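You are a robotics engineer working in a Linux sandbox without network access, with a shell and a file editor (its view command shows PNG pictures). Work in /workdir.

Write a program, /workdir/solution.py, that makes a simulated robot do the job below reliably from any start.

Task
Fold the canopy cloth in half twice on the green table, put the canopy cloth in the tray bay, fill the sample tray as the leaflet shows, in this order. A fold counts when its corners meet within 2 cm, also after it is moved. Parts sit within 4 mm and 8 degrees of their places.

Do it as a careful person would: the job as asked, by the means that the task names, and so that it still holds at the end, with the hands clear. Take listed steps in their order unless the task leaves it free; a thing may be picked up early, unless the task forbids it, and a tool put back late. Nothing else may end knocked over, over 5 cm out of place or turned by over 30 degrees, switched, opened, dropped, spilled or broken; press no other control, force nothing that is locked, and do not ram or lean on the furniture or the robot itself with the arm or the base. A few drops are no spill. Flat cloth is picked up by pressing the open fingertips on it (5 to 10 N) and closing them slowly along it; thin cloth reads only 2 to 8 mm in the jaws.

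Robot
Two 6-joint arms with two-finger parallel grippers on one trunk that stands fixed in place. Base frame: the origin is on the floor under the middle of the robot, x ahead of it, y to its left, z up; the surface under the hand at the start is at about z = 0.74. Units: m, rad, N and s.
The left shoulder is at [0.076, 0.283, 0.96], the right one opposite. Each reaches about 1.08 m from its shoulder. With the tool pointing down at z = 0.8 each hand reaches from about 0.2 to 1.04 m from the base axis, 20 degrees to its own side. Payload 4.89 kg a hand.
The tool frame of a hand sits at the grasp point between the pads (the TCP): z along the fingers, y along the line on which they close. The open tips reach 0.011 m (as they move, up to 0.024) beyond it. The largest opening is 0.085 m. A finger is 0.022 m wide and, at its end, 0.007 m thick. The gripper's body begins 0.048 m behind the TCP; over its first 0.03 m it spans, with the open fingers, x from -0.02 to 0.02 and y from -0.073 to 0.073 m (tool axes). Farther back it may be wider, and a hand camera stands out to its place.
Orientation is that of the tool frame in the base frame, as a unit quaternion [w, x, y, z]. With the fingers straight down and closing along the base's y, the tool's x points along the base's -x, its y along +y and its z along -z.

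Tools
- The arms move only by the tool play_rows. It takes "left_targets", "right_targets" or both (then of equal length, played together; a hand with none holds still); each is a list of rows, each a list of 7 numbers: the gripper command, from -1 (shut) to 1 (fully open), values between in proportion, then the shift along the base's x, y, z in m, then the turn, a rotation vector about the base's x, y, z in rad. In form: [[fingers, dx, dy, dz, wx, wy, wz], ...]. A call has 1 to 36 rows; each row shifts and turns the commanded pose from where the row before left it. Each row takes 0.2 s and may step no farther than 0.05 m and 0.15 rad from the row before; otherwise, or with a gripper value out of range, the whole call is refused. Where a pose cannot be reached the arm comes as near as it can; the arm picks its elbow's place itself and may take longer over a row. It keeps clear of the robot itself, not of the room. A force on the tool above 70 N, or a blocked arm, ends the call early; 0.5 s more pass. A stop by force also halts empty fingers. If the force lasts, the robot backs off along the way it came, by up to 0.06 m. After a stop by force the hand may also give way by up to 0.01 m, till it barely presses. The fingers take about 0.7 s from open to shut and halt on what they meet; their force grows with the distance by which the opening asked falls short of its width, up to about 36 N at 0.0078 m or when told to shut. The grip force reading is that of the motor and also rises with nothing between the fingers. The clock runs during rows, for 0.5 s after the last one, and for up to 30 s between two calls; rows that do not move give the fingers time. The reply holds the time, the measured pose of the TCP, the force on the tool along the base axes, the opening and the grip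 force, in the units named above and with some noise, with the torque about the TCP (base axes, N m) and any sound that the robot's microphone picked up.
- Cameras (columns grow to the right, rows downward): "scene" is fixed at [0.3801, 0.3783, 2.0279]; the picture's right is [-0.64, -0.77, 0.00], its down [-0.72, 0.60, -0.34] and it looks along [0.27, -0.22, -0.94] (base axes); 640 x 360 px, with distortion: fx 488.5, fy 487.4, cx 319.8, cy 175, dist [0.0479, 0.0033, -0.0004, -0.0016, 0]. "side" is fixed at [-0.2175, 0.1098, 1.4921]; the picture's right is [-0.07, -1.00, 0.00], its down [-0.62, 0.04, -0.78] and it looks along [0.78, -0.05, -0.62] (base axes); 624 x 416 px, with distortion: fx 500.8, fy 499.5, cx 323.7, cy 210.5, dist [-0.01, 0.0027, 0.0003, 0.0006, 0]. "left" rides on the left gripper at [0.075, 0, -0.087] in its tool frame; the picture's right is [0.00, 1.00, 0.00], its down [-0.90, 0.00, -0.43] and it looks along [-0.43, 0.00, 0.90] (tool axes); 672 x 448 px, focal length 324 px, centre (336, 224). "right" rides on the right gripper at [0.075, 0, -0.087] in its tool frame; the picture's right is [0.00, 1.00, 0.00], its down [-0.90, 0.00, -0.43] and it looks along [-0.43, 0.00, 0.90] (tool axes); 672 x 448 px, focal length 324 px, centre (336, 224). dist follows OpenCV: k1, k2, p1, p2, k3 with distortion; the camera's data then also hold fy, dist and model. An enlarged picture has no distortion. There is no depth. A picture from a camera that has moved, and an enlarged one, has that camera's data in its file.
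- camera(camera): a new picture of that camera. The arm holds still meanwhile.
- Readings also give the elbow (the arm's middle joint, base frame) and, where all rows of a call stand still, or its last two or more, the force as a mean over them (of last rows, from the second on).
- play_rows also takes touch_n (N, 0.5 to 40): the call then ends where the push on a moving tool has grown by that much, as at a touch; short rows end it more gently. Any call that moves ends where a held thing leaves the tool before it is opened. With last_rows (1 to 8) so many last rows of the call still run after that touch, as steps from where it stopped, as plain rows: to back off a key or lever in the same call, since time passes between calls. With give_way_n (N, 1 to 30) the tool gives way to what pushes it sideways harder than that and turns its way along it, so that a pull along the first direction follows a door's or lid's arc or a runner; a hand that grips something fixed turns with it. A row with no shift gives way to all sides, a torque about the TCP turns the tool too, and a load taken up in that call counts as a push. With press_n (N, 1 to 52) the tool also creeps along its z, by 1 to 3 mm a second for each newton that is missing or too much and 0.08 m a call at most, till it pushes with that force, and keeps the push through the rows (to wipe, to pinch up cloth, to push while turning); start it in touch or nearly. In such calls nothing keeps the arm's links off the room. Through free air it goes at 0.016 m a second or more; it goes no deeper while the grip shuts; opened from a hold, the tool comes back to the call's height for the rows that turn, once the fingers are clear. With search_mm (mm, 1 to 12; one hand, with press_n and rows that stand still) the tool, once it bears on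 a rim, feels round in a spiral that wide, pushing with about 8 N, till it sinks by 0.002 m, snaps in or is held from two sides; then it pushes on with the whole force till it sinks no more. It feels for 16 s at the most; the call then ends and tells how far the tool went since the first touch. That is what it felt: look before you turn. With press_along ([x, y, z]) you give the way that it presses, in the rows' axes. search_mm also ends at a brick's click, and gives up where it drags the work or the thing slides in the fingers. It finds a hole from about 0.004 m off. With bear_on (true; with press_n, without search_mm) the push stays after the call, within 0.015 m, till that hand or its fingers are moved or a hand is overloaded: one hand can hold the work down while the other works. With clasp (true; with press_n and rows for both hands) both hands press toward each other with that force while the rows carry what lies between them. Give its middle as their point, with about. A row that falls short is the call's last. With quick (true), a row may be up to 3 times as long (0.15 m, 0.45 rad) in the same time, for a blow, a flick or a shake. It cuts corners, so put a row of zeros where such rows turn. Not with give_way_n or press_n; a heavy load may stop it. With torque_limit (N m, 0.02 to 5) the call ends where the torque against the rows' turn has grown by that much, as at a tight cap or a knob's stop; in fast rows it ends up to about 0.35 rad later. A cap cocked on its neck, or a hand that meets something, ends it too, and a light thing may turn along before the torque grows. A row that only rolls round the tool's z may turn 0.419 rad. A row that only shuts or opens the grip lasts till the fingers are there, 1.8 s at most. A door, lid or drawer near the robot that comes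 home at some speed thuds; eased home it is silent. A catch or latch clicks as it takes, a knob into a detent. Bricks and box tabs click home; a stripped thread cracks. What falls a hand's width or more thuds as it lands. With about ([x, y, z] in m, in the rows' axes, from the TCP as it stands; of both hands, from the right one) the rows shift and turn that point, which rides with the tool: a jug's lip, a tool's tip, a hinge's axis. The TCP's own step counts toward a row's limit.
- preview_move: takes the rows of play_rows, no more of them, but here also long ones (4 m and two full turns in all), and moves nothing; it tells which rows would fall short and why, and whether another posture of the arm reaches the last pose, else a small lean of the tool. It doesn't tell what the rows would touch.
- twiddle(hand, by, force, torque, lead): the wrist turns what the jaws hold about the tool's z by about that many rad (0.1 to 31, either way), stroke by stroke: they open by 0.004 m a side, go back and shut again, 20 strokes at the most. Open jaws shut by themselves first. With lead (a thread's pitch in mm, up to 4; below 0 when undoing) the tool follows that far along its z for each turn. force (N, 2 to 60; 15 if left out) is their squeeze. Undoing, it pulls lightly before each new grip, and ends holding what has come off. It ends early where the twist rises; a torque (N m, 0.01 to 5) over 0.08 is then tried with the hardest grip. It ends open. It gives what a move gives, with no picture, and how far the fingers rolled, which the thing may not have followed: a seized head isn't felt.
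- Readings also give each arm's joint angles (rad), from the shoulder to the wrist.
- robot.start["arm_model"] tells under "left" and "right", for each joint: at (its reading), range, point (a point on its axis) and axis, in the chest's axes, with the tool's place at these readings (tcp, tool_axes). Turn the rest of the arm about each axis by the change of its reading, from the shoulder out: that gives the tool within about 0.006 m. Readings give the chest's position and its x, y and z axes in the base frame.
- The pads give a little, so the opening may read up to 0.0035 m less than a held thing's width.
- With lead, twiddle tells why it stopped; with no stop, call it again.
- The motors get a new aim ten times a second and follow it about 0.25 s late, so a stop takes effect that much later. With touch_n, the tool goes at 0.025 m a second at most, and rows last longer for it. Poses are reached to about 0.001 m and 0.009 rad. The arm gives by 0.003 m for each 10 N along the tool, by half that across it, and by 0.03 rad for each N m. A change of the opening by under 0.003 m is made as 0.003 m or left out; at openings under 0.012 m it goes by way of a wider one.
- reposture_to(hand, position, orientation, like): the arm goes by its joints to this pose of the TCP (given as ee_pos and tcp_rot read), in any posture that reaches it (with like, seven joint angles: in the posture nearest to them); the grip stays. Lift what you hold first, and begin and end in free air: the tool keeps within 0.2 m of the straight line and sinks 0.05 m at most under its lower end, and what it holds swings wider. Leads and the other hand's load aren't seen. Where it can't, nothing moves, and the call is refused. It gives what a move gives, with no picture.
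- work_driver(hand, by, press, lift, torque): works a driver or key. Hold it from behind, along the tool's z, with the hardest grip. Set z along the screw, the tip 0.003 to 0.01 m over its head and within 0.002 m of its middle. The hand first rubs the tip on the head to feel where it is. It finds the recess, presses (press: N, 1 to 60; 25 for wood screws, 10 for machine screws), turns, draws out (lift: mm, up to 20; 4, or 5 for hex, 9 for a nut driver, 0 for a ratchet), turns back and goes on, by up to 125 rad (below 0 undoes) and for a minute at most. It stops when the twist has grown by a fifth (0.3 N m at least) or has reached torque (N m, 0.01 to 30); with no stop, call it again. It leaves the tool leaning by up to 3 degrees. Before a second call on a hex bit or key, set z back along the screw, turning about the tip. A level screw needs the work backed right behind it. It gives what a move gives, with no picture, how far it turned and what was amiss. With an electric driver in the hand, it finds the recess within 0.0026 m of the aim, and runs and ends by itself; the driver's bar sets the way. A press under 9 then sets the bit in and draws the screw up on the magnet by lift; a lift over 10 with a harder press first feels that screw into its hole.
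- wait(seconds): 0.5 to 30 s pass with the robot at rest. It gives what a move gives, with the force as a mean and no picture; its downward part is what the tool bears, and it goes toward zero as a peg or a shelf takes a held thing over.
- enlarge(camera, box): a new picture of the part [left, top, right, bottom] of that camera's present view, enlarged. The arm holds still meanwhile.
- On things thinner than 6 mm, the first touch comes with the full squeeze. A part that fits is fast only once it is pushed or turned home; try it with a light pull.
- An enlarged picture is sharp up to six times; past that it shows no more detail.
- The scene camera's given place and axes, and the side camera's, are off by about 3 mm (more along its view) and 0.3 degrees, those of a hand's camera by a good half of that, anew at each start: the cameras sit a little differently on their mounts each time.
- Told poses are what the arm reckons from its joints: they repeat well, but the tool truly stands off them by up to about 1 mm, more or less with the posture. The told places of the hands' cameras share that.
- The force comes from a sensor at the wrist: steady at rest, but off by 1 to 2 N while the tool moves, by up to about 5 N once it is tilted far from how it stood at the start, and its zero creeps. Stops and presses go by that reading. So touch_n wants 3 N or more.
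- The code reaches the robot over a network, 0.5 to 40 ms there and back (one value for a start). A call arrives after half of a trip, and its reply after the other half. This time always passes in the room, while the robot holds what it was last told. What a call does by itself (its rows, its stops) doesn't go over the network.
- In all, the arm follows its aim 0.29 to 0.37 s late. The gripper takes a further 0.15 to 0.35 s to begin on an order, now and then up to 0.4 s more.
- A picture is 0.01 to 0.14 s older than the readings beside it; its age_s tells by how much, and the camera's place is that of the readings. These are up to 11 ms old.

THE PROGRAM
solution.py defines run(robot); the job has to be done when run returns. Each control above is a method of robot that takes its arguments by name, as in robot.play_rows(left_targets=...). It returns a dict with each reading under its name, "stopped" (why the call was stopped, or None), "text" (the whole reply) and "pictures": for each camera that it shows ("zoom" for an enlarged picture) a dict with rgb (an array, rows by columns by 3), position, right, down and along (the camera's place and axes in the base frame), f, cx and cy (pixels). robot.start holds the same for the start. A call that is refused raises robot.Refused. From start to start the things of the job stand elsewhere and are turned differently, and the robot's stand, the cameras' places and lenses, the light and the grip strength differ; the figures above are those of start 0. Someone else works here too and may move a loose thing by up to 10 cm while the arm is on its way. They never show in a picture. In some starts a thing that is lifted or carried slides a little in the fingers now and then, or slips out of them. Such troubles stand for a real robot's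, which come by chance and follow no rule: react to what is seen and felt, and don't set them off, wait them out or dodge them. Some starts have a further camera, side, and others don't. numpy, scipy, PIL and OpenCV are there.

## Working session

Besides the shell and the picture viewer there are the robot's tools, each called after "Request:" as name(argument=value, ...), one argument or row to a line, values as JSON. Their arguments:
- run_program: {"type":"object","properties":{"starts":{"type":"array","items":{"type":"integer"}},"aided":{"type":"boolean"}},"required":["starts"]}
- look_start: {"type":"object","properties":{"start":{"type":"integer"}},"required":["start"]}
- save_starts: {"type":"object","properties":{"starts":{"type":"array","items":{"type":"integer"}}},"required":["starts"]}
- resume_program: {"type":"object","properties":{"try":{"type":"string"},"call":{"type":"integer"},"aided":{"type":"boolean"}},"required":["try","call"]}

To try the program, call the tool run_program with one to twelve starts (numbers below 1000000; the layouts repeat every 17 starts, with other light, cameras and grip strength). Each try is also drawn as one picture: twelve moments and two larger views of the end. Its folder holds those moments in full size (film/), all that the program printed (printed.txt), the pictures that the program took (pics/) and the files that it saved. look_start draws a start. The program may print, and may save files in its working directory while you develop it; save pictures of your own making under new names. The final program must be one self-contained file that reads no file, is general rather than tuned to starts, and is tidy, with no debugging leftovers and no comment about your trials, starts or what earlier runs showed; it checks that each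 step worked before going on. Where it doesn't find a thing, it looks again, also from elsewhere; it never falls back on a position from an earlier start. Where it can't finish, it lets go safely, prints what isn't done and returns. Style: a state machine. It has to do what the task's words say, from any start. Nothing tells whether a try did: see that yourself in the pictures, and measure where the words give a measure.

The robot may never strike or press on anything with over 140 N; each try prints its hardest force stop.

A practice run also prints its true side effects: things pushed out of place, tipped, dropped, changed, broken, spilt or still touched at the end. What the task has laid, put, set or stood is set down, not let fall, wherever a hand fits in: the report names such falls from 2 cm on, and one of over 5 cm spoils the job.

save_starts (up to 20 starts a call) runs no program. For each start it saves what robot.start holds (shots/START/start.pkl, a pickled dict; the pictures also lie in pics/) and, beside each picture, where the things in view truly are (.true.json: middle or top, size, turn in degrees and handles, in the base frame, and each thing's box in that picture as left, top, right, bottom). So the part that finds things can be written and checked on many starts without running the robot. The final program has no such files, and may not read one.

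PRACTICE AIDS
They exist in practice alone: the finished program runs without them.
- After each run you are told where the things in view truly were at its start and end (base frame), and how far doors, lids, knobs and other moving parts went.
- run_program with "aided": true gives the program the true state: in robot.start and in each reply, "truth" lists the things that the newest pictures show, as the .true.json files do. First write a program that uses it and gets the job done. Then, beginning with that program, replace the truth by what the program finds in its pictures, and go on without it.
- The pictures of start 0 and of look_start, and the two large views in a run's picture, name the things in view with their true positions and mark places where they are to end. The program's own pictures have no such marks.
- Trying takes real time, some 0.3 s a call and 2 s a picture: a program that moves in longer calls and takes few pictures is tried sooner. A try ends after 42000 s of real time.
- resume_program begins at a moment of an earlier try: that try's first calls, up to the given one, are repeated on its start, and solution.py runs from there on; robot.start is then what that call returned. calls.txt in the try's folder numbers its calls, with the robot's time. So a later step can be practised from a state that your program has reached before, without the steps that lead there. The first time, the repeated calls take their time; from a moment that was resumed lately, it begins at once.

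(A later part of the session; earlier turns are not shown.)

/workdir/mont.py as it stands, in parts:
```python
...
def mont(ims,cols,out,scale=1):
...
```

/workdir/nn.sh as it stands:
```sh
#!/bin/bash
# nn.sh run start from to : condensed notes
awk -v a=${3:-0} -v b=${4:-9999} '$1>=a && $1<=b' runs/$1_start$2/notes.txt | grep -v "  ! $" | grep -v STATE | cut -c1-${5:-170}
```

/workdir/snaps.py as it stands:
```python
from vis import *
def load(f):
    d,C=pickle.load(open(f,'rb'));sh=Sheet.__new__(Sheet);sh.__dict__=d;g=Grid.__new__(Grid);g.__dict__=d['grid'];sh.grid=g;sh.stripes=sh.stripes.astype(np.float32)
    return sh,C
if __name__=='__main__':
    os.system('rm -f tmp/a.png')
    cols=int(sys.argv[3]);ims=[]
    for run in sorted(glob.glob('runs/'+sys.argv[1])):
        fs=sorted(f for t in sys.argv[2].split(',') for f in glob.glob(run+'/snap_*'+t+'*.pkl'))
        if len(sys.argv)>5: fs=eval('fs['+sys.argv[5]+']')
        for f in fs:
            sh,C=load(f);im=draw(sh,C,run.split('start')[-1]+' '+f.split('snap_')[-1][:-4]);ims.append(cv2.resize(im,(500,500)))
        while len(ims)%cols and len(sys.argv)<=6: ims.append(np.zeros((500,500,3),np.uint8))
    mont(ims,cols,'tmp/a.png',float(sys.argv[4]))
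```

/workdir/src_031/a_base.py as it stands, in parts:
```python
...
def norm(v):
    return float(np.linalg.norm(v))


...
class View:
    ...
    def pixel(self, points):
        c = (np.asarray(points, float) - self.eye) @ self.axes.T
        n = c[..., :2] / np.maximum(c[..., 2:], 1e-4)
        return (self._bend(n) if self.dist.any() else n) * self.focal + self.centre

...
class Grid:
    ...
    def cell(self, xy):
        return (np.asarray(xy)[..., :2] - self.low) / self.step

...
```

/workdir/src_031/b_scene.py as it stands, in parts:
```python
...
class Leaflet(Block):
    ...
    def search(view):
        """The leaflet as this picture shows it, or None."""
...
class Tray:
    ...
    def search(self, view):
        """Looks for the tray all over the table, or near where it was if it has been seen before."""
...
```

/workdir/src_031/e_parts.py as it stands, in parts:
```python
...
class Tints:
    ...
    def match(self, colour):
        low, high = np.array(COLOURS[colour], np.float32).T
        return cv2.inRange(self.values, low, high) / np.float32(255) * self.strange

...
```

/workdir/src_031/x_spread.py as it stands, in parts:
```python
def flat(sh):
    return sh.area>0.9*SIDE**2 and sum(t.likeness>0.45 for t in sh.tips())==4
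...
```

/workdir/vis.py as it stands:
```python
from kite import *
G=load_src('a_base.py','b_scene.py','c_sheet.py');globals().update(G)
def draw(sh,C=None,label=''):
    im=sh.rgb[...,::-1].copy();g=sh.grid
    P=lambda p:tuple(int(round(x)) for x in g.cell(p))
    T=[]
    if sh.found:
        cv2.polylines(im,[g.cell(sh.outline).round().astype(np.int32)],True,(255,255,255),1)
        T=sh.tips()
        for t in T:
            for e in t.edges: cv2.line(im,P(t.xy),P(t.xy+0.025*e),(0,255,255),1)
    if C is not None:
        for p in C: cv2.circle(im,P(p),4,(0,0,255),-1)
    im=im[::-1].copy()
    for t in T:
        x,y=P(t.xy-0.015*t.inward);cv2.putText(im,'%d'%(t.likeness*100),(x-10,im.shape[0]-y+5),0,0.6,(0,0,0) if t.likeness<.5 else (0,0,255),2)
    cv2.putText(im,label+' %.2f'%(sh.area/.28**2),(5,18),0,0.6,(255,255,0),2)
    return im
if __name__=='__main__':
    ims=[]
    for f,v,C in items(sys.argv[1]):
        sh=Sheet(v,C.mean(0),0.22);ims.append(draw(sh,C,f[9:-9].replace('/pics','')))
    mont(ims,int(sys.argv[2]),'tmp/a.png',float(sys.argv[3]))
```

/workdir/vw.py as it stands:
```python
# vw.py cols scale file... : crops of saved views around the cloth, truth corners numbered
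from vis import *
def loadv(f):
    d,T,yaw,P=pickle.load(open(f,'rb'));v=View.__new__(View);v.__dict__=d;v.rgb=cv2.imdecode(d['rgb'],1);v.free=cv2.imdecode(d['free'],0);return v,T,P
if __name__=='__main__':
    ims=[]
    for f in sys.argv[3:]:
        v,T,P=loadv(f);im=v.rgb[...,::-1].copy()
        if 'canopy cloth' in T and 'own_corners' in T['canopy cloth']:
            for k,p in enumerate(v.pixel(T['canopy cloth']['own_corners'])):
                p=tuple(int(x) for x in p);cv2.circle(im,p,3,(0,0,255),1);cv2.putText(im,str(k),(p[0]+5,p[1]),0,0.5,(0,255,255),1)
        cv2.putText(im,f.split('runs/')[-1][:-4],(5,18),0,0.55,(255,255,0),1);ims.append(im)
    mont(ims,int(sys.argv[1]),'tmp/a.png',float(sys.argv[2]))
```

View /workdir/runs/031_start217/film.png

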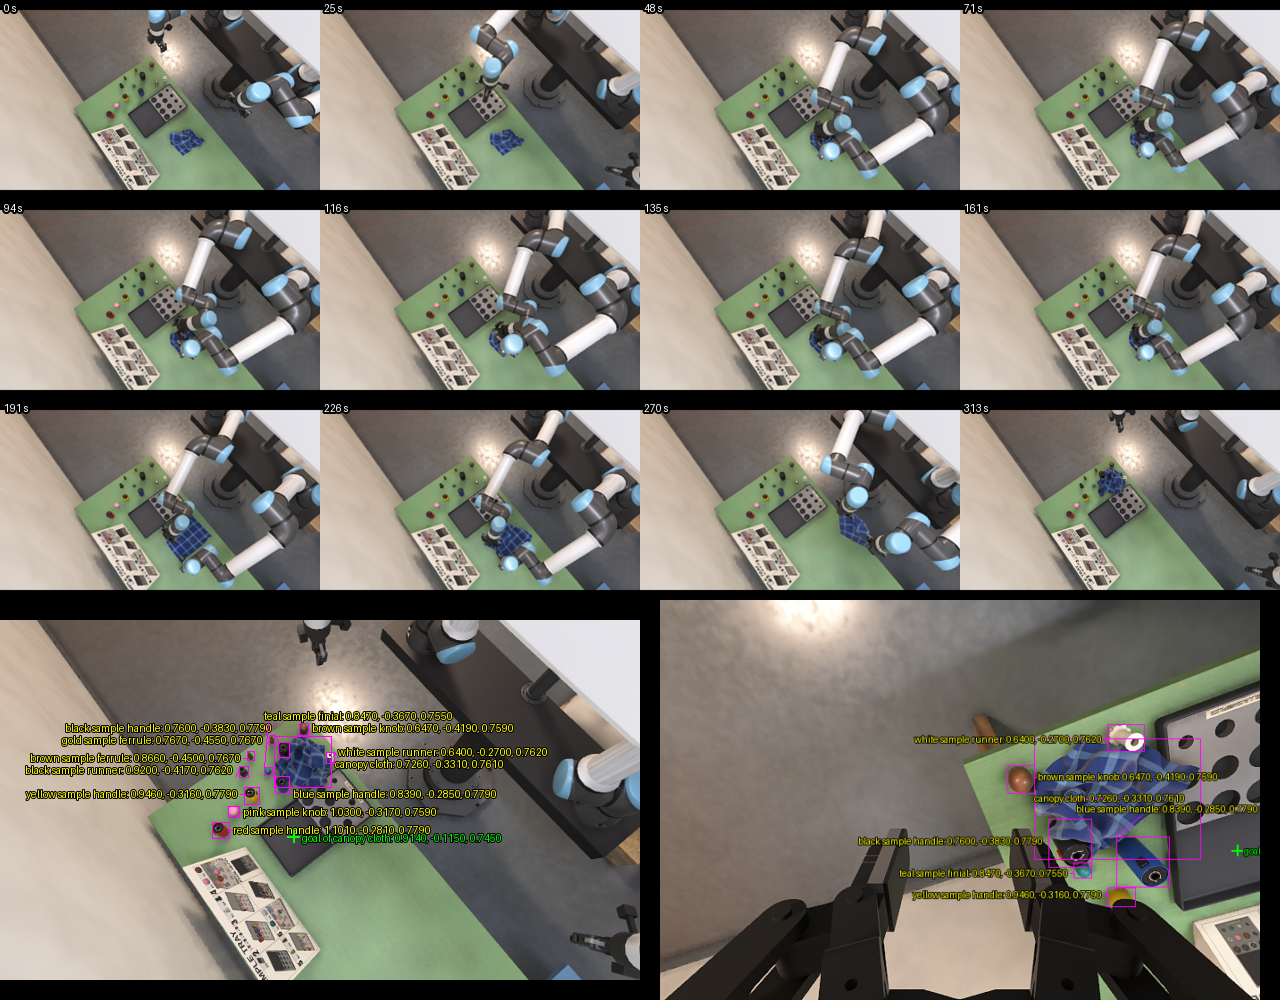

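```bash
cd /workdir && ./nn.sh 031 217 20 42 200; echo; ./nn.sh 031 217 128 148 200
```

```text
20 32 r [ 186. -195.  155.] F[0. 0. 1.] w85.1 []
22 37 l [ -69. -211.  487.] F[-0.  0. -0.] w85.1 r [ 573. -400.  312.] F[-1. -0.  0.] w85.1 []
23 37 SNAP calibrate-inspect_flat [[-143, -243, 10], [-81, -187, 1], [28, -76, 1], [-127, -62, 1]] top53 pairs[84, 133, 239] area0.29 sides [129. 156. 173. 179.] flaws [ 94. 101. 100.  67.]
24 42 l [-101.  -68.  141.] F[-8.  7.  2.] w36.1 r [ 22. -80. 143.] F[ 8. -7. -2.] w35.6 []
24 42   ! right hand out of reach, approached as far as the arm can: row 18 (row 18: the arm would meet the other arm; short by 0.005 m and 0.0 rad)
25 43 l [-102.  -68.  137.] F[-9. 10. -2.] w35.6 r [ 22. -79. 138.] F[ 9. -9.  2.] w36.1 []
25 43   ! left hand out of reach, approached as far as the arm can: row 1 (row 1: the arm would meet the other arm; short by 0.013 m and 0.0 rad)
25 43   ! right hand out of reach, approached as far as the arm can: row 1 (row 1: the arm would meet the other arm; short by 0.007 m and 0.0 rad)
26 44 l [-102.  -68.  137.] F[-9.  9. -1.] w35.6 ['touch_n']
26 44   ! left hand out of reach, approached as far as the arm can: row 1 (row 1: the arm would meet the other arm; short by 0.012 m and 0.0 rad)
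27 44 r [ 22. -79. 138.] F[ 9. -9.  2.] w36.1 ['touch_n']
27 44   ! right hand out of reach, approached as far as the arm can: row 1 (row 1: the arm would meet the other arm; short by 0.012 m and 0.0 rad)
28 45 l [-102.  -68.  136.] F[-9.  9. -0.] w35.6 ['press_n', 'press_along']
28 45   ! left hand out of reach, approached as far as the arm can: row 1 (row 1: the arm would meet the robot's body; short by 0.0 m and 0.0 rad)
29 47 r [ 21. -80. 136.] F[ 8. -9.  3.] w29.7 ['press_n', 'press_along']
29 47   ! right hand out of reach, approached as far as the arm can: row 2 (row 2: the arm would meet the robot's body; short by 0.003 m and 0.0 rad)
30 48 l [-97. -70. 155.] F[ 2.  9. -1.] w0.0 r [ 19. -81. 155.] F[-1. -8.  1.] w0.0 []
31 50 l [-98. -69. 155.] F[-3.  3.  0.] w35.6 r [ 19. -81. 156.] F[ 3. -3.  0.] w35.6 []
32 52 l [-97. -71. 275.] F[-0.  4. -0.] w36.1 r [ 22. -80. 275.] F[-0. -3. -0.] w36.1 []
33 56 r [ 575. -398.  301.] F[-0.  1.  1.] w36.1 []
34 59 l [ -44. -211.  489.] F[-0. -0. -0.] w85.1 []
35 59 SNAP spread-inspect_flat [[-143, -243, 10], [-81, -187, 1], [28, -76, 1], [-127, -62, 1]] top53 pairs[84, 133, 239] area0.29 sides [127. 159. 173. 180.] flaws [ 95. 104. 100.  67.]
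36 64 l [-91. -77. 146.] F[0. 0. 0.] w36.3 r [ 39. -91. 152.] F[0. 0. 1.] w36.1 []
36 64   ! right hand out of reach, approached as far as the arm can: row 17 (row 17: the arm would meet the other arm; short by 0.018 m and 0.017 rad)
37 64 l [-92. -77. 136.] F[-0. -0.  0.] w36.3 r [ 39. -91. 148.] F[-0.  0.  1.] w36.1 []
37 64   ! right hand out of reach, approached as far as the arm can: row 1 (row 1: the arm would meet the other arm; short by 0.007 m and 0.0 rad)
38 71 l [-93. -75.   1.] F[-0.  0.  2.] w36.7 ['touch_n']
39 74 r [ 28. -85.  84.] F[0. 1. 1.] w36.1 ['touch_n']
39 74   ! right hand out of reach, approached as far as the arm can: row 3 (row 3: the arm would meet the other arm; short by 0.014 m and 0.0 rad)
40 76 l [-91. -74.   2.] F[-0. -1.  8.] w28.8 ['press_n', 'press_along']
40 76   ! left hand out of reach, approached as far as the arm can: row 2 (row 2: the arm would meet the robot's body; short by 0.002 m and 0.0 rad)
41 77 r [ 28. -84.  82.] F[1. 1. 0.] w29.9 ['press_n', 'press_along']
41 77   ! right hand out of reach, approached as far as the arm can: row 2 (row 2: the arm would meet the robot's body; short by 0.003 m and 0.0 rad)
42 79 l [-92. -76.  17.] F[-0. -0. -0.] w0.0 r [ 28. -84. 101.] F[1. 0. 1.] w0.0 []

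128 270 l [-210. -262.  319.] F[-0.  0. -0.] w1.5 r [  11. -262.  320.] F[-0.  1.  0.] w2.4 []
128 270   ! stops so far: 1
129 275 l [-321. -262.  319.] F[ 2. -1. -1.] w1.5 ['touch_n']
129 275   ! stops so far: 1
130 279 l [-316. -102.   18.] F[ 3. -0. -0.] w1.5 r [  11. -102.   19.] F[-3.  0.  1.] w2.4 []
130 279   ! stops so far: 1
131 281 l [-316. -102.    2.] F[ 2. -0.  1.] w1.5 ['touch_n']
131 281   ! stops so far: 1
132 282 r [  10. -102.    7.] F[-3. -0.  1.] w2.4 ['touch_n']
132 282   ! stops so far: 1
133 285 l [-339. -102.    2.] F[ 1. -1. -0.] w46.9 ['press_n', 'press_along']
133 285   ! stops so far: 1
134 287 l [-368. -102.    1.] F[ 9. -1.  2.] w48.0 ['press_n', 'press_along']
134 287   ! stops so far: 1
135 288 l [-368. -102.    1.] F[ 8. -2.  7.] w48.4 ['press_n', 'press_along', 'bear_on']
135 288   ! stops so far: 1
136 291 r [  32. -103.    5.] F[-9. -0.  0.] w47.5 ['press_n', 'press_along']
136 291   ! stops so far: 1
137 294 r [  57. -104.    2.] F[-22.   0.   1.] w49.9 ['press_n', 'press_along']
137 294   ! stops so far: 1
138 295 l [-369. -103.  116.] F[ 6. -1. -1.] w46.9 r [  64. -103.  119.] F[-7. -0. -0.] w47.3 []
138 295   ! stops so far: 1
139 299 r [ 575. -399.  302.] F[-0. -0. -0.] w46.4 []
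139 299   ! stops so far: 1
140 302 l [ -74. -217.  489.] F[-1. -1. -1.] w85.1 []
140 302   ! stops so far: 1
142 303 l [ -54. -207.  489.] F[-1. -0. -0.] w85.1 []
142 303   ! stops so far: 1
144 305 l [ 148. -242.  469.] F[-1. -0. -1.] w85.1 []
144 305   ! stops so far: 1
146 308 l [ 317. -336.  462.] F[-1.  1. -0.] w85.1 []
146 308   ! stops so far: 1
147 308 SNAP spread-inspect_flat [[391, -115, 0], [294, -226, 43], [402, -256, 1], [470, -192, 20]] top76 pairs[95, 112, 181] area0.43 sides [144. 204. 220. 180.] flaws [ 91. 113.  51.  95.]
148 313 l [-493. -428.  311.] F[-0. -0. -0.] w85.1 r [ 573. -398.  302.] F[-1. -0.  0.] w46.4 []
148 313   ! stops so far: 1
```

```bash
cd /workdir && cat > flat.py <<'EOF'
# flat.py RUNGLOB : last flat snap, strip, packet, bay per run
from snaps import *
ims=[]
for run in sorted(glob.glob('runs/'+sys.argv[1])):
    fs=sorted(glob.glob(run+'/snap_*.pkl'))
    k=[i for i,f in enumerate(fs) if 'fold_once-' in f]
    if not k or len(sys.argv)>3 and run.split('start')[-1] not in sys.argv[3].split(','): continue
    for f in [fs[k[-1]-1],fs[k[-1]]]+[f for f in fs if 'fold_again-' in f][-1:]+[f for f in fs if 'stow-' in f][-1:]:
        sh,C=load(f);im=sh.rgb[...,::-1].copy()
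        im=np.clip(im*1.5,0,255).astype(np.uint8)
        for p in C: cv2.circle(im,tuple(int(round(x)) for x in sh.grid.cell(p)),2,(0,0,255),-1)
        c=sh.grid.cell(sh.middle).astype(int);r=170 if sh.area>.03 else 100
        im=cv2.resize(im[max(c[1]-r,0):c[1]+r,max(c[0]-r,0):c[0]+r][::-1],(400,400),interpolation=cv2.INTER_CUBIC)
        cv2.putText(im,run.split('start')[-1],(5,18),0,0.6,(255,255,0),2);ims.append(im)
mont(ims,4,'tmp/a.png',float(sys.argv[2]))
EOF
python3 flat.py '031*' 1 204,207,208,215
```

```text
(no output)
```

View /workdir/tmp/a.png

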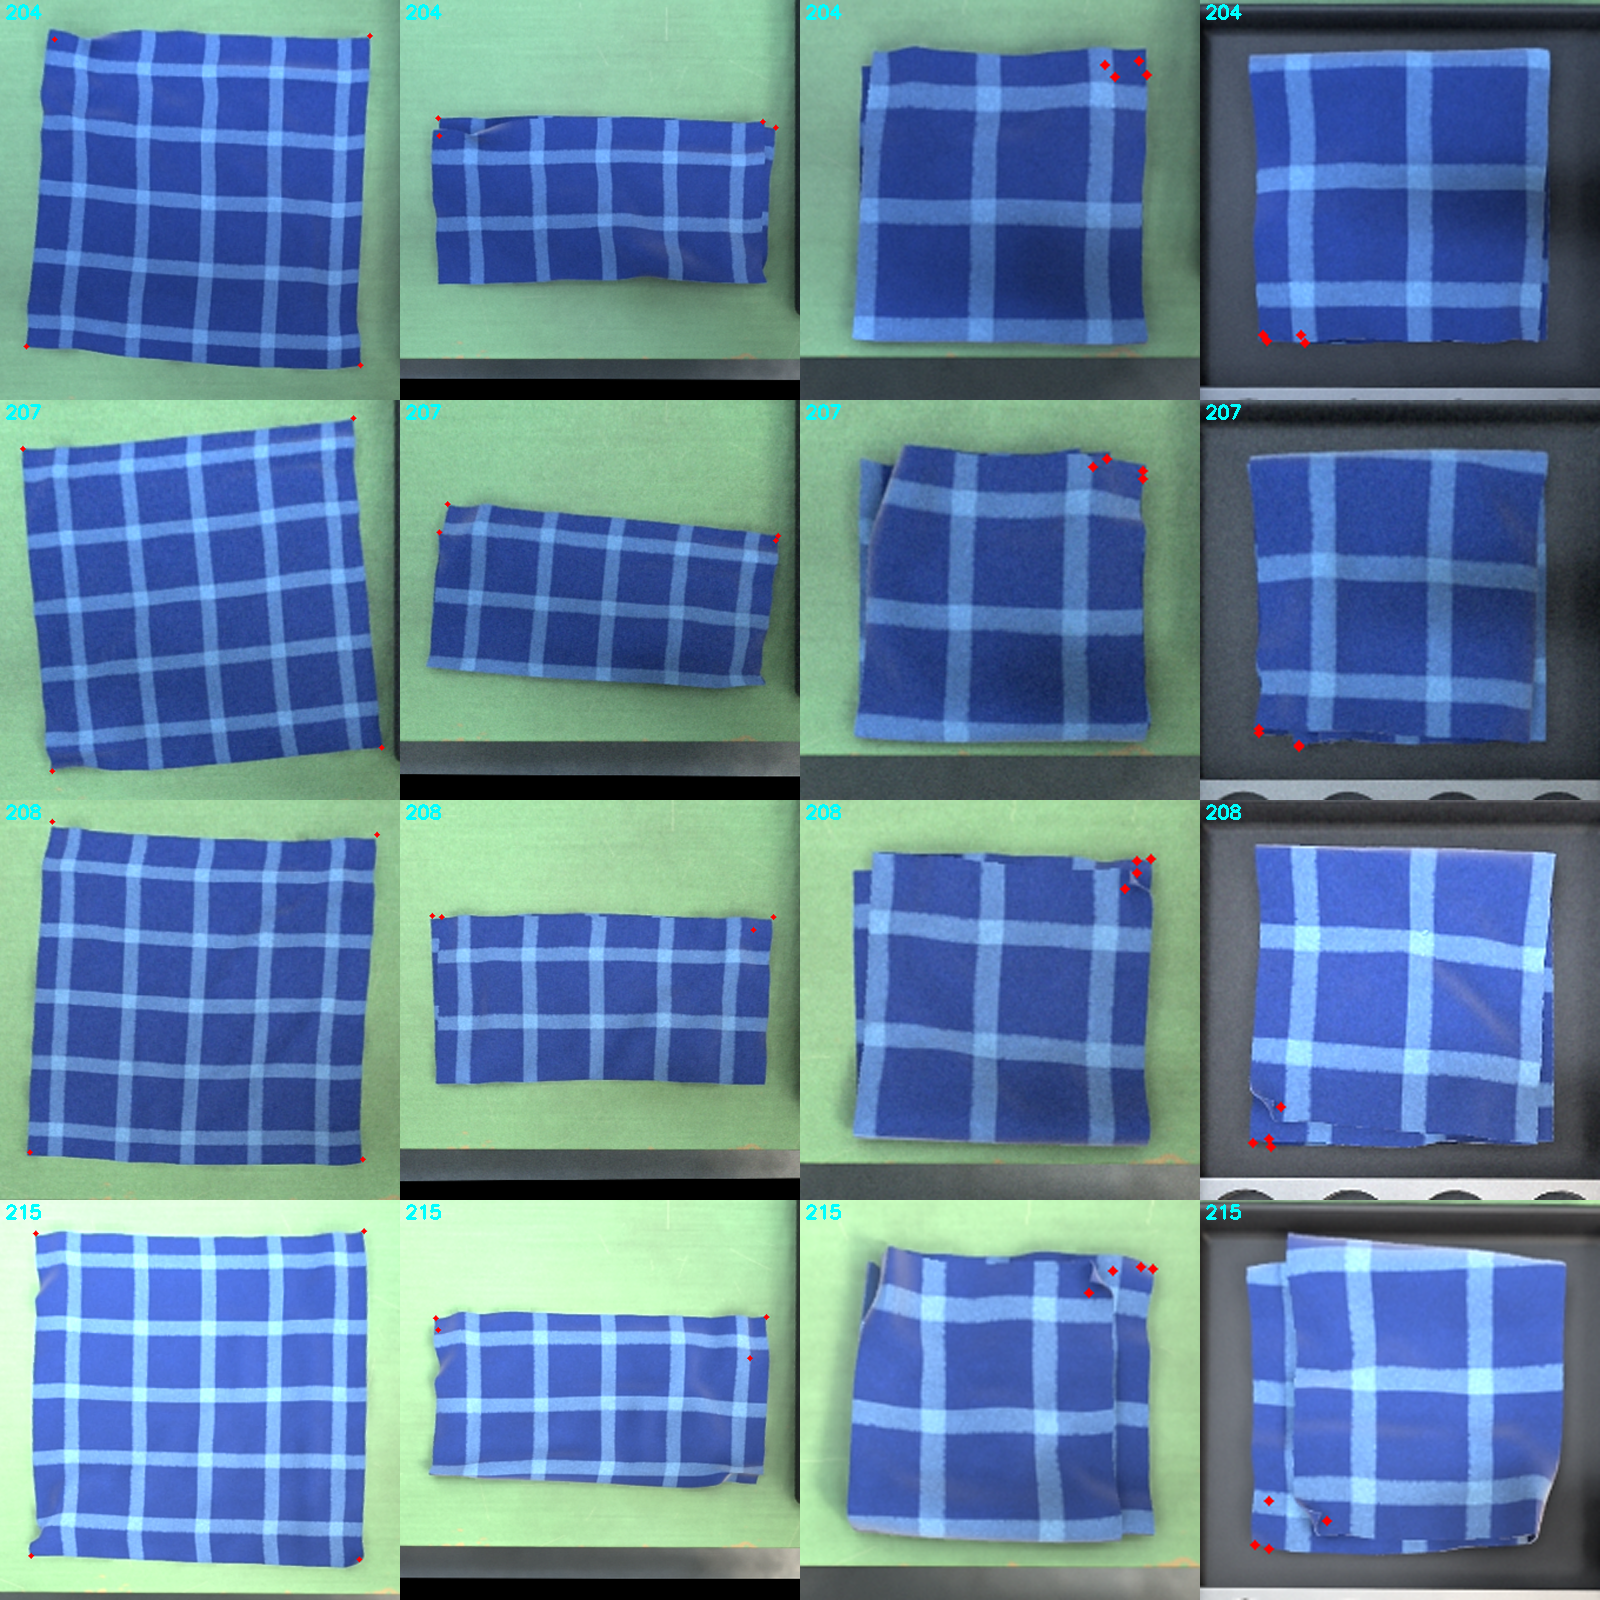

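```bash
cd /workdir && cat > hist.py <<'EOF'
import sys,re,ast,numpy as np
# per snap: each true corner's place/height and which corners were pinched since
for n in sys.argv[2].split(','):
    print('==',n);C=None;acts=[]
    for l in open('runs/%s_start%s/notes.txt'%(sys.argv[1],n)):
        if 'SNAP' in l:
            C=np.array(ast.literal_eval(l[l.index('[['):l.index(']]')+2]))
            print(l.split()[0].rjust(3),' '.join(acts).ljust(16),l.split()[3].split('-')[0][:6].ljust(6),' '.join('%4d,%4d,%2d'%tuple(c) for c in C),l[l.index('area'):].split()[0][4:],l[l.index('flaws')+6:].strip() if float(l[l.index('area')+4:].split()[0])>.84 else '');acts=[]
            if 'fold_once-' in l: break
        m=re.match(r"\d+ \d+ ([lr]) \[(.*?)\] F.* w([\d.]+) \['press_n', 'press_along'\]",l)
        if m and float(m[3])<8 and C is not None:
            p=np.array(m[2].split(),float);d=np.linalg.norm(C[:,:2]-p[:2],axis=1);acts.append('%s%d:%d'%(m[1],d.argmin(),d.min()))
EOF
python3 hist.py 031 204,207,208,215,219
```

```text
== 204
 24                  calibr -137,-153,12  -70, -77, 1  -49,  30, 1 -116,  20,10 0.32 
 45 r2:46            spread -217, -78,18  -83,-189,10   23, -61, 1  -33,-139, 2 0.37 
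 51                  spread   70,-272,18  102,-103,10  -45, -66, 1   34, -82, 3 0.36 
 70 l2:40 r1:45      spread   19,-243, 1   94, -15, 1 -164, -99, 1 -231,-145, 1 0.65 
 76                  spread -180,-104, 1  -13,-279, 3   29, -90, 1   42,   2, 1 0.51 
 97 l0:41 r2:46      spread -187, -24, 1 -201,-284, 4   82,-291, 7   83, -23, 1 0.97 [ 8. 10. 10. 10.]
114 l2:16 r3:8       smooth -179, -25, 1 -203,-285, 4   82,-301, 6   90, -22, 1 0.98 [7. 8. 5. 8.]
132 l0:120 r2:140    fold_o -181,-153, 2 -182,-138, 1  105,-146, 1   94,-141, 4 0.50 
== 207
 24                  calibr -115,-242, 3  -85,-155, 1  -53, -73, 1  -79, -73,21 0.36 
 45 l1:46 r2:68      spread -240, -55, 1  -77,-251, 4    3,-105, 5  -35,-115, 6 0.50 
 51                  spread   60,  -7, 1 -167, -38, 4  -86,-195, 3  -78,-159, 6 0.48 
 72 l1:44 r0:50      spread   80, -43, 1 -196, -31, 5 -162,-263, 1   56,-201, 1 0.80 
 78                  spread   75,-267, 1   67, -38, 5 -165, -74, 1  -69,-252, 2 0.65 
 97 l2:24 r1:42      spread  -52,-357,-15 -138,-166, 1 -135, -29, 1 -153,-222, 5 0.41 
103                  spread   46,-296, 1  -66,-138, 1 -122, -15, 1  -44,-192, 4 0.41 
109                  spread -254,-160, 1  -60, -70, 1   71, -61, 1 -111, -44, 6 0.45 
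130 l0:55 r2:26      spread -273, -76, 1  -93,-212,13   35,-114, 1 -125,-225, 2 0.33 
136                  spread   75,  -8, 1 -138, -69,11 -138,-256, 1 -128, -44, 2 0.34 
157 l3:13 r0:46      spread   83, -39, 1 -186, -65, 2 -160,-267, 1  116,-246, 1 0.77 
163                  spread -197,-130, 1  -12,-320, 1   84,-137, 1 -130, -28, 1 0.54 
184 l3:46 r2:48      spread -182,-296,10   99,-296, 2   84, -16, 1 -196, -29, 4 0.99 [12.  5.  5.  5.]
186                  smooth -182,-296,10   99,-296, 2   84, -16, 1 -196, -29, 4 0.99 [12.  5.  6.  5.]
207 r2:48            spread -171,-307,11  109,-288, 2   84,  -8, 1 -196, -33, 2 1.00 [11.  2.  1.  4.]
209                  smooth -171,-307,11  109,-288, 2   84,  -8, 1 -196, -33, 2 1.00 [10.  2.  1.  4.]
227 l0:135 r2:139    fold_o -182,-159, 6  103,-166, 1  105,-162, 2 -175,-135, 1 0.50 
== 208
 23                  calibr -143,-196, 1 -106,-100, 1  -99, -37, 1 -123, -92,30 0.28 
 29                  spread -167, -99, 1  -58,-119, 1    5, -83, 1  -54, -84,14 0.32 
 51 l0:50 r2:53      spread -300, -48, 1  -97,-208, 7  -25,  15, 1 -116, -80, 1 0.44 
 57                  spread   67, -10, 1 -178, -34, 7  -39,-254, 1  -79,-117, 1 0.44 
 79 l1:42 r0:50      spread   47, -20, 1 -227, -24, 2 -223,-305, 4   58,-291, 3 0.98 [ 6. 10. 16.  5.]
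 96 l3:18 r0:9       smooth   42, -13, 1 -224, -25, 1 -219,-307, 4   61,-292, 3 0.97 [ 8.  7. 12. 10.]
118 l1:47 r0:47      spread   60, -27, 1 -216, -16, 1 -234,-297, 5   48,-303, 3 0.99 [5. 7. 5. 5.]
136 l2:140 r3:138    fold_o   93,-140, 2 -189,-140, 2 -197,-139, 1   76,-151, 0 0.51 
== 215
 23                  calibr -160,-232,15 -119,-156, 1  -77,  -9, 1 -202, -73, 1 0.28 
 29                  spread  -82,-210,16  -33,-156, 0   12, -10, 1 -102, -51, 1 0.32 
 51 l3:46 r2:24      spread -124,-298, 1   65,-259, 0   18, -39, 1 -126, -23, 1 0.73 
 57                  spread -175, -30, 1 -136,-213, 1   63,-135, 1    8,  -5, 1 0.62 
 79 r3:46            spread -176, -43, 4 -251, -74, 1 -123,-258,14   -4, -12, 1 0.69 
101 l1:42 r3:54      spread -193, -87, 6 -187, -83, 1  -79,-257,14   38, -12, 1 0.63 
107                  spread  -66,-194, 6  -52,-187, 0   95, -46,14 -164, -26, 1 0.57 
129 l3:48 r2:43      spread -223,-291, 1   39,-300,12   63, -33, 9 -213, -22, 1 0.98 [11. 19.  8.  6.]
153 l0:9 r1:14 r2:3  smooth -229,-297, 1   37,-302,14   49, -29,10 -221, -24, 1 0.96 [ 9. 15. 10.  7.]
175 l3:46            spread -226,-293, 1   46,-301,14   60, -27, 9 -220, -24, 1 0.99 [ 9. 14.  9.  6.]
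199 l0:10 r1:9 r2:4  smooth -230,-298, 1   38,-303,14   48, -26, 9 -226, -25, 1 0.97 [10. 13. 10.  8.]
221 l3:44            spread -214,-274, 1   56,-307,14  102, -36, 5 -163,  -7, 1 0.97 [10. 11.  4. 18.]
238 l0:11 r1:9       smooth -209,-278, 2   65,-316,13  109, -43, 4 -157, -11, 1 0.98 [ 9.  8.  4. 18.]
260 l3:46            spread -214,-273, 1   57,-306,14  106, -34, 4 -163,  -5, 1 0.98 [10. 12.  3. 16.]
270 r1:8             smooth -208,-277, 1   69,-309,13  105, -33, 3 -161,  -6, 1 0.98 [ 8.  5.  4. 17.]
292 l3:45            spread -230,-299, 1   45,-304,14   57, -30, 7 -224, -28, 1 0.99 [ 7. 10.  6.  6.]
302 r1:7             smooth -223,-304, 1   56,-307,13   59, -28, 5 -220, -30, 1 0.99 [5. 6. 4. 6.]
320 l3:137 r1:136    fold_o -181,-151, 3   85,-175, 0   98,-140, 4 -183,-141, 1 0.51 
== 219
 24                  calibr -169,-260,15 -113,-176, 1  -82,-102, 4 -144,-189,31 0.17 
 45 l3:9             spread -183, -64,19   29,-135, 1    9, -33, 1    1,-253, 2 0.48 
 51                  spread   41,  -7,12 -110,-149, 1  -18,-198, 1 -179, -29, 4 0.47 
 72 r0:85            spread   73,  -7, 8  112,-246, 7 -147,-298, 1 -196, -21, 1 0.92 [ 7. 25. 36.  6.]
 74                  smooth   73,  -7, 8  112,-246, 7 -147,-298, 1 -196, -21, 1 0.92 [ 7. 24. 36.  6.]
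 80                  spread -184,-267, 8 -160, -27, 1   96,-123, 1   86,-289, 1 0.75 
101 r2:49            spread -184,-285,21 -203, -25, 1   76, -19, 1   92,-292, 1 0.98 [19.  8.  8.  7.]
111 r2:11            smooth -181,-285,21 -200, -25, 1   71,  -5, 1   95,-284, 1 0.97 [20. 10.  4.  8.]
132 l1:44 r2:48      spread -193,-286,22 -211, -25, 1   64, -24, 3   85,-290, 1 0.98 [16. 12. 15.  6.]
149 l3:15 r2:6       smooth -189,-300,22 -200, -37, 1   62, -19, 3   89,-297, 1 0.98 [17. 11.  8.  7.]
170 l1:42 r2:47      spread -184,-290,23 -198, -28, 1   78, -34, 1   94,-289, 1 0.97 [18. 16. 14.  6.]
194 l0:6 l3:17 r2:13 smooth -234,-302,15 -207, -32, 1   60, -64, 3  -10,-328, 1 0.87 [28. 35. 17. 19.]
215 l1:44 r2:45      spread -188,-297,19 -202, -32, 1   80, -12, 3   86,-292, 1 0.99 [14.  7.  5.  6.]
217                  smooth -188,-297,19 -202, -32, 1   80, -12, 3   86,-292, 1 0.99 [14.  7.  4.  6.]
235 l0:127 r2:139    fold_o -198,-160, 1 -193,-144,10   91,-144, 5   79,-143, 1 0.51 
```

```bash
cd /workdir && cat > crn.py <<'EOF'
# crn.py cols "run:start:call:corner" ... : crops around a true corner from saved views
from vw import *
ims=[]
for a in sys.argv[2:]:
    r,n,c,k=a.split(':');f=glob.glob('runs/%s_start%s/view_%03d_*.pkl'%(r,n,int(c)))[0];v,T,P=loadv(f);C=T['canopy cloth']['own_corners'][int(k)]
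    p=v.pixel(C);s=v.focal[0]/np.linalg.norm(C-v.eye)*0.06
    M=np.array([[200/s,0,200-p[0]*200/s],[0,200/s,200-p[1]*200/s]]);im=cv2.warpAffine(v.rgb[...,::-1].copy(),M,(400,400),flags=cv2.INTER_CUBIC)
    im=np.clip(im*1.4,0,255).astype(np.uint8);cv2.circle(im,(200,200),3,(0,0,255),1)
    cv2.putText(im,a+' z%d'%(C[2]*1000),(5,18),0,0.6,(255,255,0),2);ims.append(im)
mont(ims,int(sys.argv[1]),'tmp/a.png',1)
EOF
ls runs/031_start215/ | grep view_3[0-6] | tr '\n' ' '; ls runs/031_start219/ | grep view_2[1-3] | tr '\n' ' ';  python3 crn.py 4 031:215:302:1 031:215:305:1 031:215:350:1 031:215:376:1 031:219:217:0 031:219:219:0 031:208:166:3 031:208:192:3 031:207:209:0 031:207:211:0 031:209:167:0 031:210:401:1
```

```text
view_302_left.pkl view_304_left.pkl view_305_right.pkl view_312_left.pkl view_313_right.pkl view_320_left.pkl view_322_left.pkl view_328_left.pkl view_330_left.pkl view_335_left.pkl view_337_left.pkl view_339_left.pkl view_340_left.pkl view_342_left.pkl view_344_left.pkl view_346_left.pkl view_348_left.pkl view_350_left.pkl view_352_left.pkl view_358_left.pkl view_361_right.pkl view_366_right.pkl view_368_right.pkl view_215_left.pkl view_217_left.pkl view_219_left.pkl view_220_right.pkl view_227_left.pkl view_228_right.pkl view_235_left.pkl view_237_left.pkl 
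```

View /workdir/tmp/a.png

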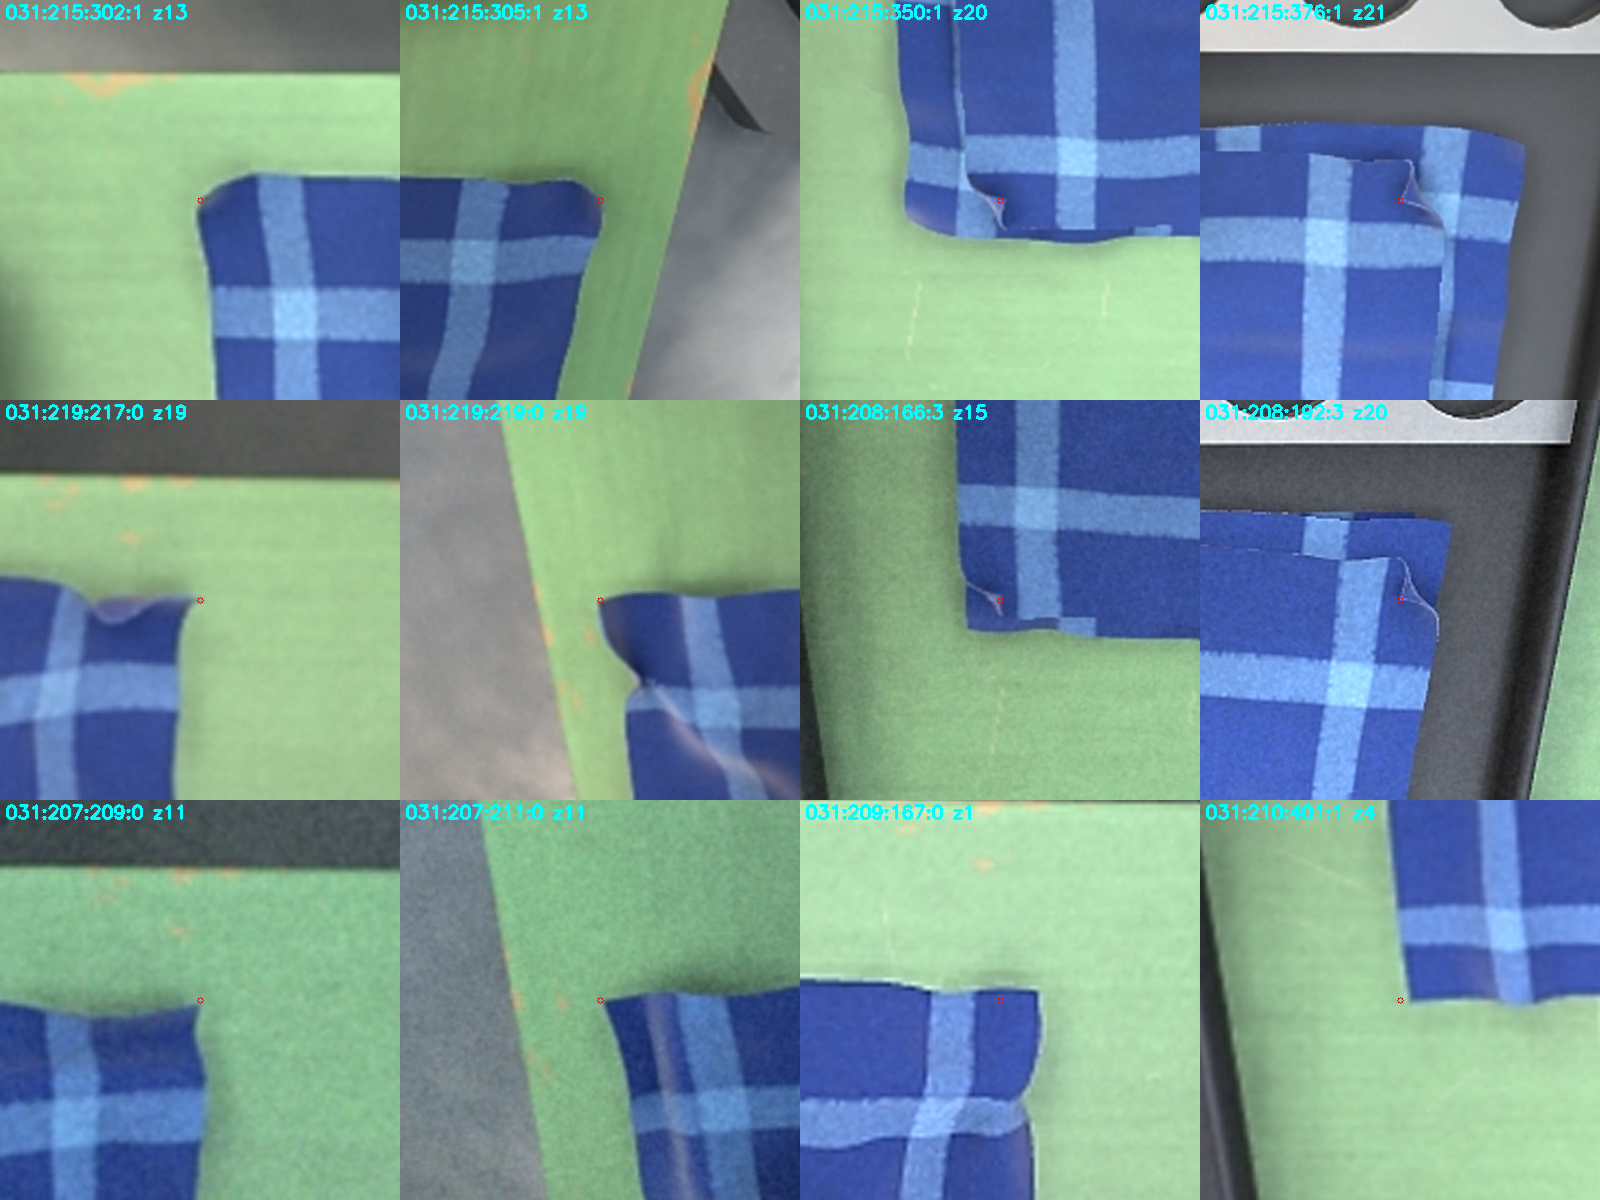

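```bash
cd /workdir && cat > curl.py <<'EOF'
import sys,re,ast,glob,numpy as np
rows=[]
for f in glob.glob('runs/0[123]*/notes.txt'):
    run,n=f.split('/')[1].split('_start');out=[];first=None
    for l in open(f):
        if 'SNAP' in l and '[[' in l and 'area' in l:
            try: C=np.array(ast.literal_eval(l[l.index('[['):l.index(']]')+2]));a=float(re.search(r'area ?([\d.]+)',l)[1])
            except Exception: continue
            if first is None: first=C[:,2]
            if a>.93:
                ccw=np.cross(C[1,:2]-C[0,:2],C[2,:2]-C[1,:2])>0
                near=''.join(str(k) for k in sorted(np.argsort(C[:,1])[:2]))
                s=('+' if ccw else '-')+near+':'+','.join(map(str,C[:,2]))
                if not out or out[-1]!=s: out.append(s)
    if out and int(run) not in (23,24,25,26,27,28): rows.append((int(n)%17,run,','.join(map(str,first)),' '.join(out[:3]+out[3:][-2:])))
for r in sorted(rows): print(*r)
EOF
python3 curl.py 2>/dev/null
```

```text
0 022 12,1,1,10 +23:1,5,1,5 +12:1,6,1,1 +12:1,7,2,10 +12:1,9,1,7 +12:1,10,1,9
0 031 12,1,1,10 +12:1,4,7,1 +12:1,4,6,1
1 021 1,1,1,1 +12:1,1,3,1 +12:4,1,3,1
1 022 1,1,1,1 -01:2,9,1,2 -01:1,8,1,1
1 031 1,1,1,1 +23:2,1,4,1
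2 022 1,1,4,37 +03:1,7,1,3
2 031 1,1,4,37 +23:3,7,12,1 +23:1,5,11,1
3 022 3,1,1,21 +23:1,9,1,1 +23:1,7,1,1
3 031 3,1,1,21 +01:10,2,1,4 +01:11,2,1,2
4 022 1,1,1,30 +03:1,1,1,1
4 031 1,1,1,30 +23:1,2,4,3 +23:1,1,4,3 +23:1,1,5,3
5 021 15,0,1,1 -23:9,1,1,1
5 022 15,0,1,1 +01:3,4,1,1 +01:1,6,4,1 +01:1,6,5,1 +01:1,6,6,2 +01:1,8,9,2
5 031 15,0,1,1 +12:1,2,4,1 +12:1,2,4,3 +01:1,2,1,2
6 021 15,1,1,1 -23:13,1,1,1 -03:11,1,1,1
6 022 15,1,1,1 +03:4,9,7,1 +03:3,10,7,1 +03:2,4,6,1 +03:2,7,3,1
6 031 15,1,1,1 +03:2,7,2,8 +03:1,7,2,8 +03:2,4,2,8 +03:3,3,3,7 +03:1,4,3,7
7 022 12,1,1,1 +23:4,5,2,1 +23:3,5,2,8
8 022 15,1,1,15 +03:4,1,4,1 +03:1,3,1,1 +03:3,8,1,1 +03:4,3,3,1 +03:6,3,2,2
9 031 15,1,1,1 +12:1,13,8,2 +03:1,12,10,1 +03:1,12,7,1
10 022 12,1,1,1 +01:1,12,3,1 +01:1,10,3,1 +01:1,8,2,1
11 021 15,1,1,1 +12:5,12,7,1 +12:5,11,7,1 +12:3,11,7,1 +01:1,11,1,2 +12:5,11,1,2
11 031 15,1,1,1 +01:1,12,9,1 +01:1,14,10,1 +01:1,14,9,1 +01:1,14,7,1 +01:1,13,5,1
12 031 13,1,1,25 +12:4,1,1,1
14 022 9,1,0,20 +12:1,1,6,1
15 031 15,1,4,31 -03:21,1,1,1 -03:22,1,3,1 -03:23,1,1,1 -03:19,1,3,1
16 022 1,1,18,28 +01:1,17,4,1 +01:1,-20,9,1 +01:1,14,3,1 +01:1,18,13,1 +01:1,18,11,1
```

```bash
cd /workdir && python3 snaps.py '031*' 'calibrate' 4 0.7 ':'
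```

```text
(no output)
```

View /workdir/tmp/a.png

```text
read_image /workdir/tmp/a.png failed: ret.returncode=1, ret.stderr=b'convert: the picture is 1400x4200 pixels; each side may be at most 4096\n'
```

```bash
cd /workdir && python3 crn.py 4 031:204:24:0 031:209:24:0 031:210:23:0 031:213:24:0 031:215:23:0 031:216:23:0 031:217:23:0 031:219:24:0 031:215:23:1 031:213:24:1 031:215:51:1 031:215:79:1
```

```text
(no output)
```

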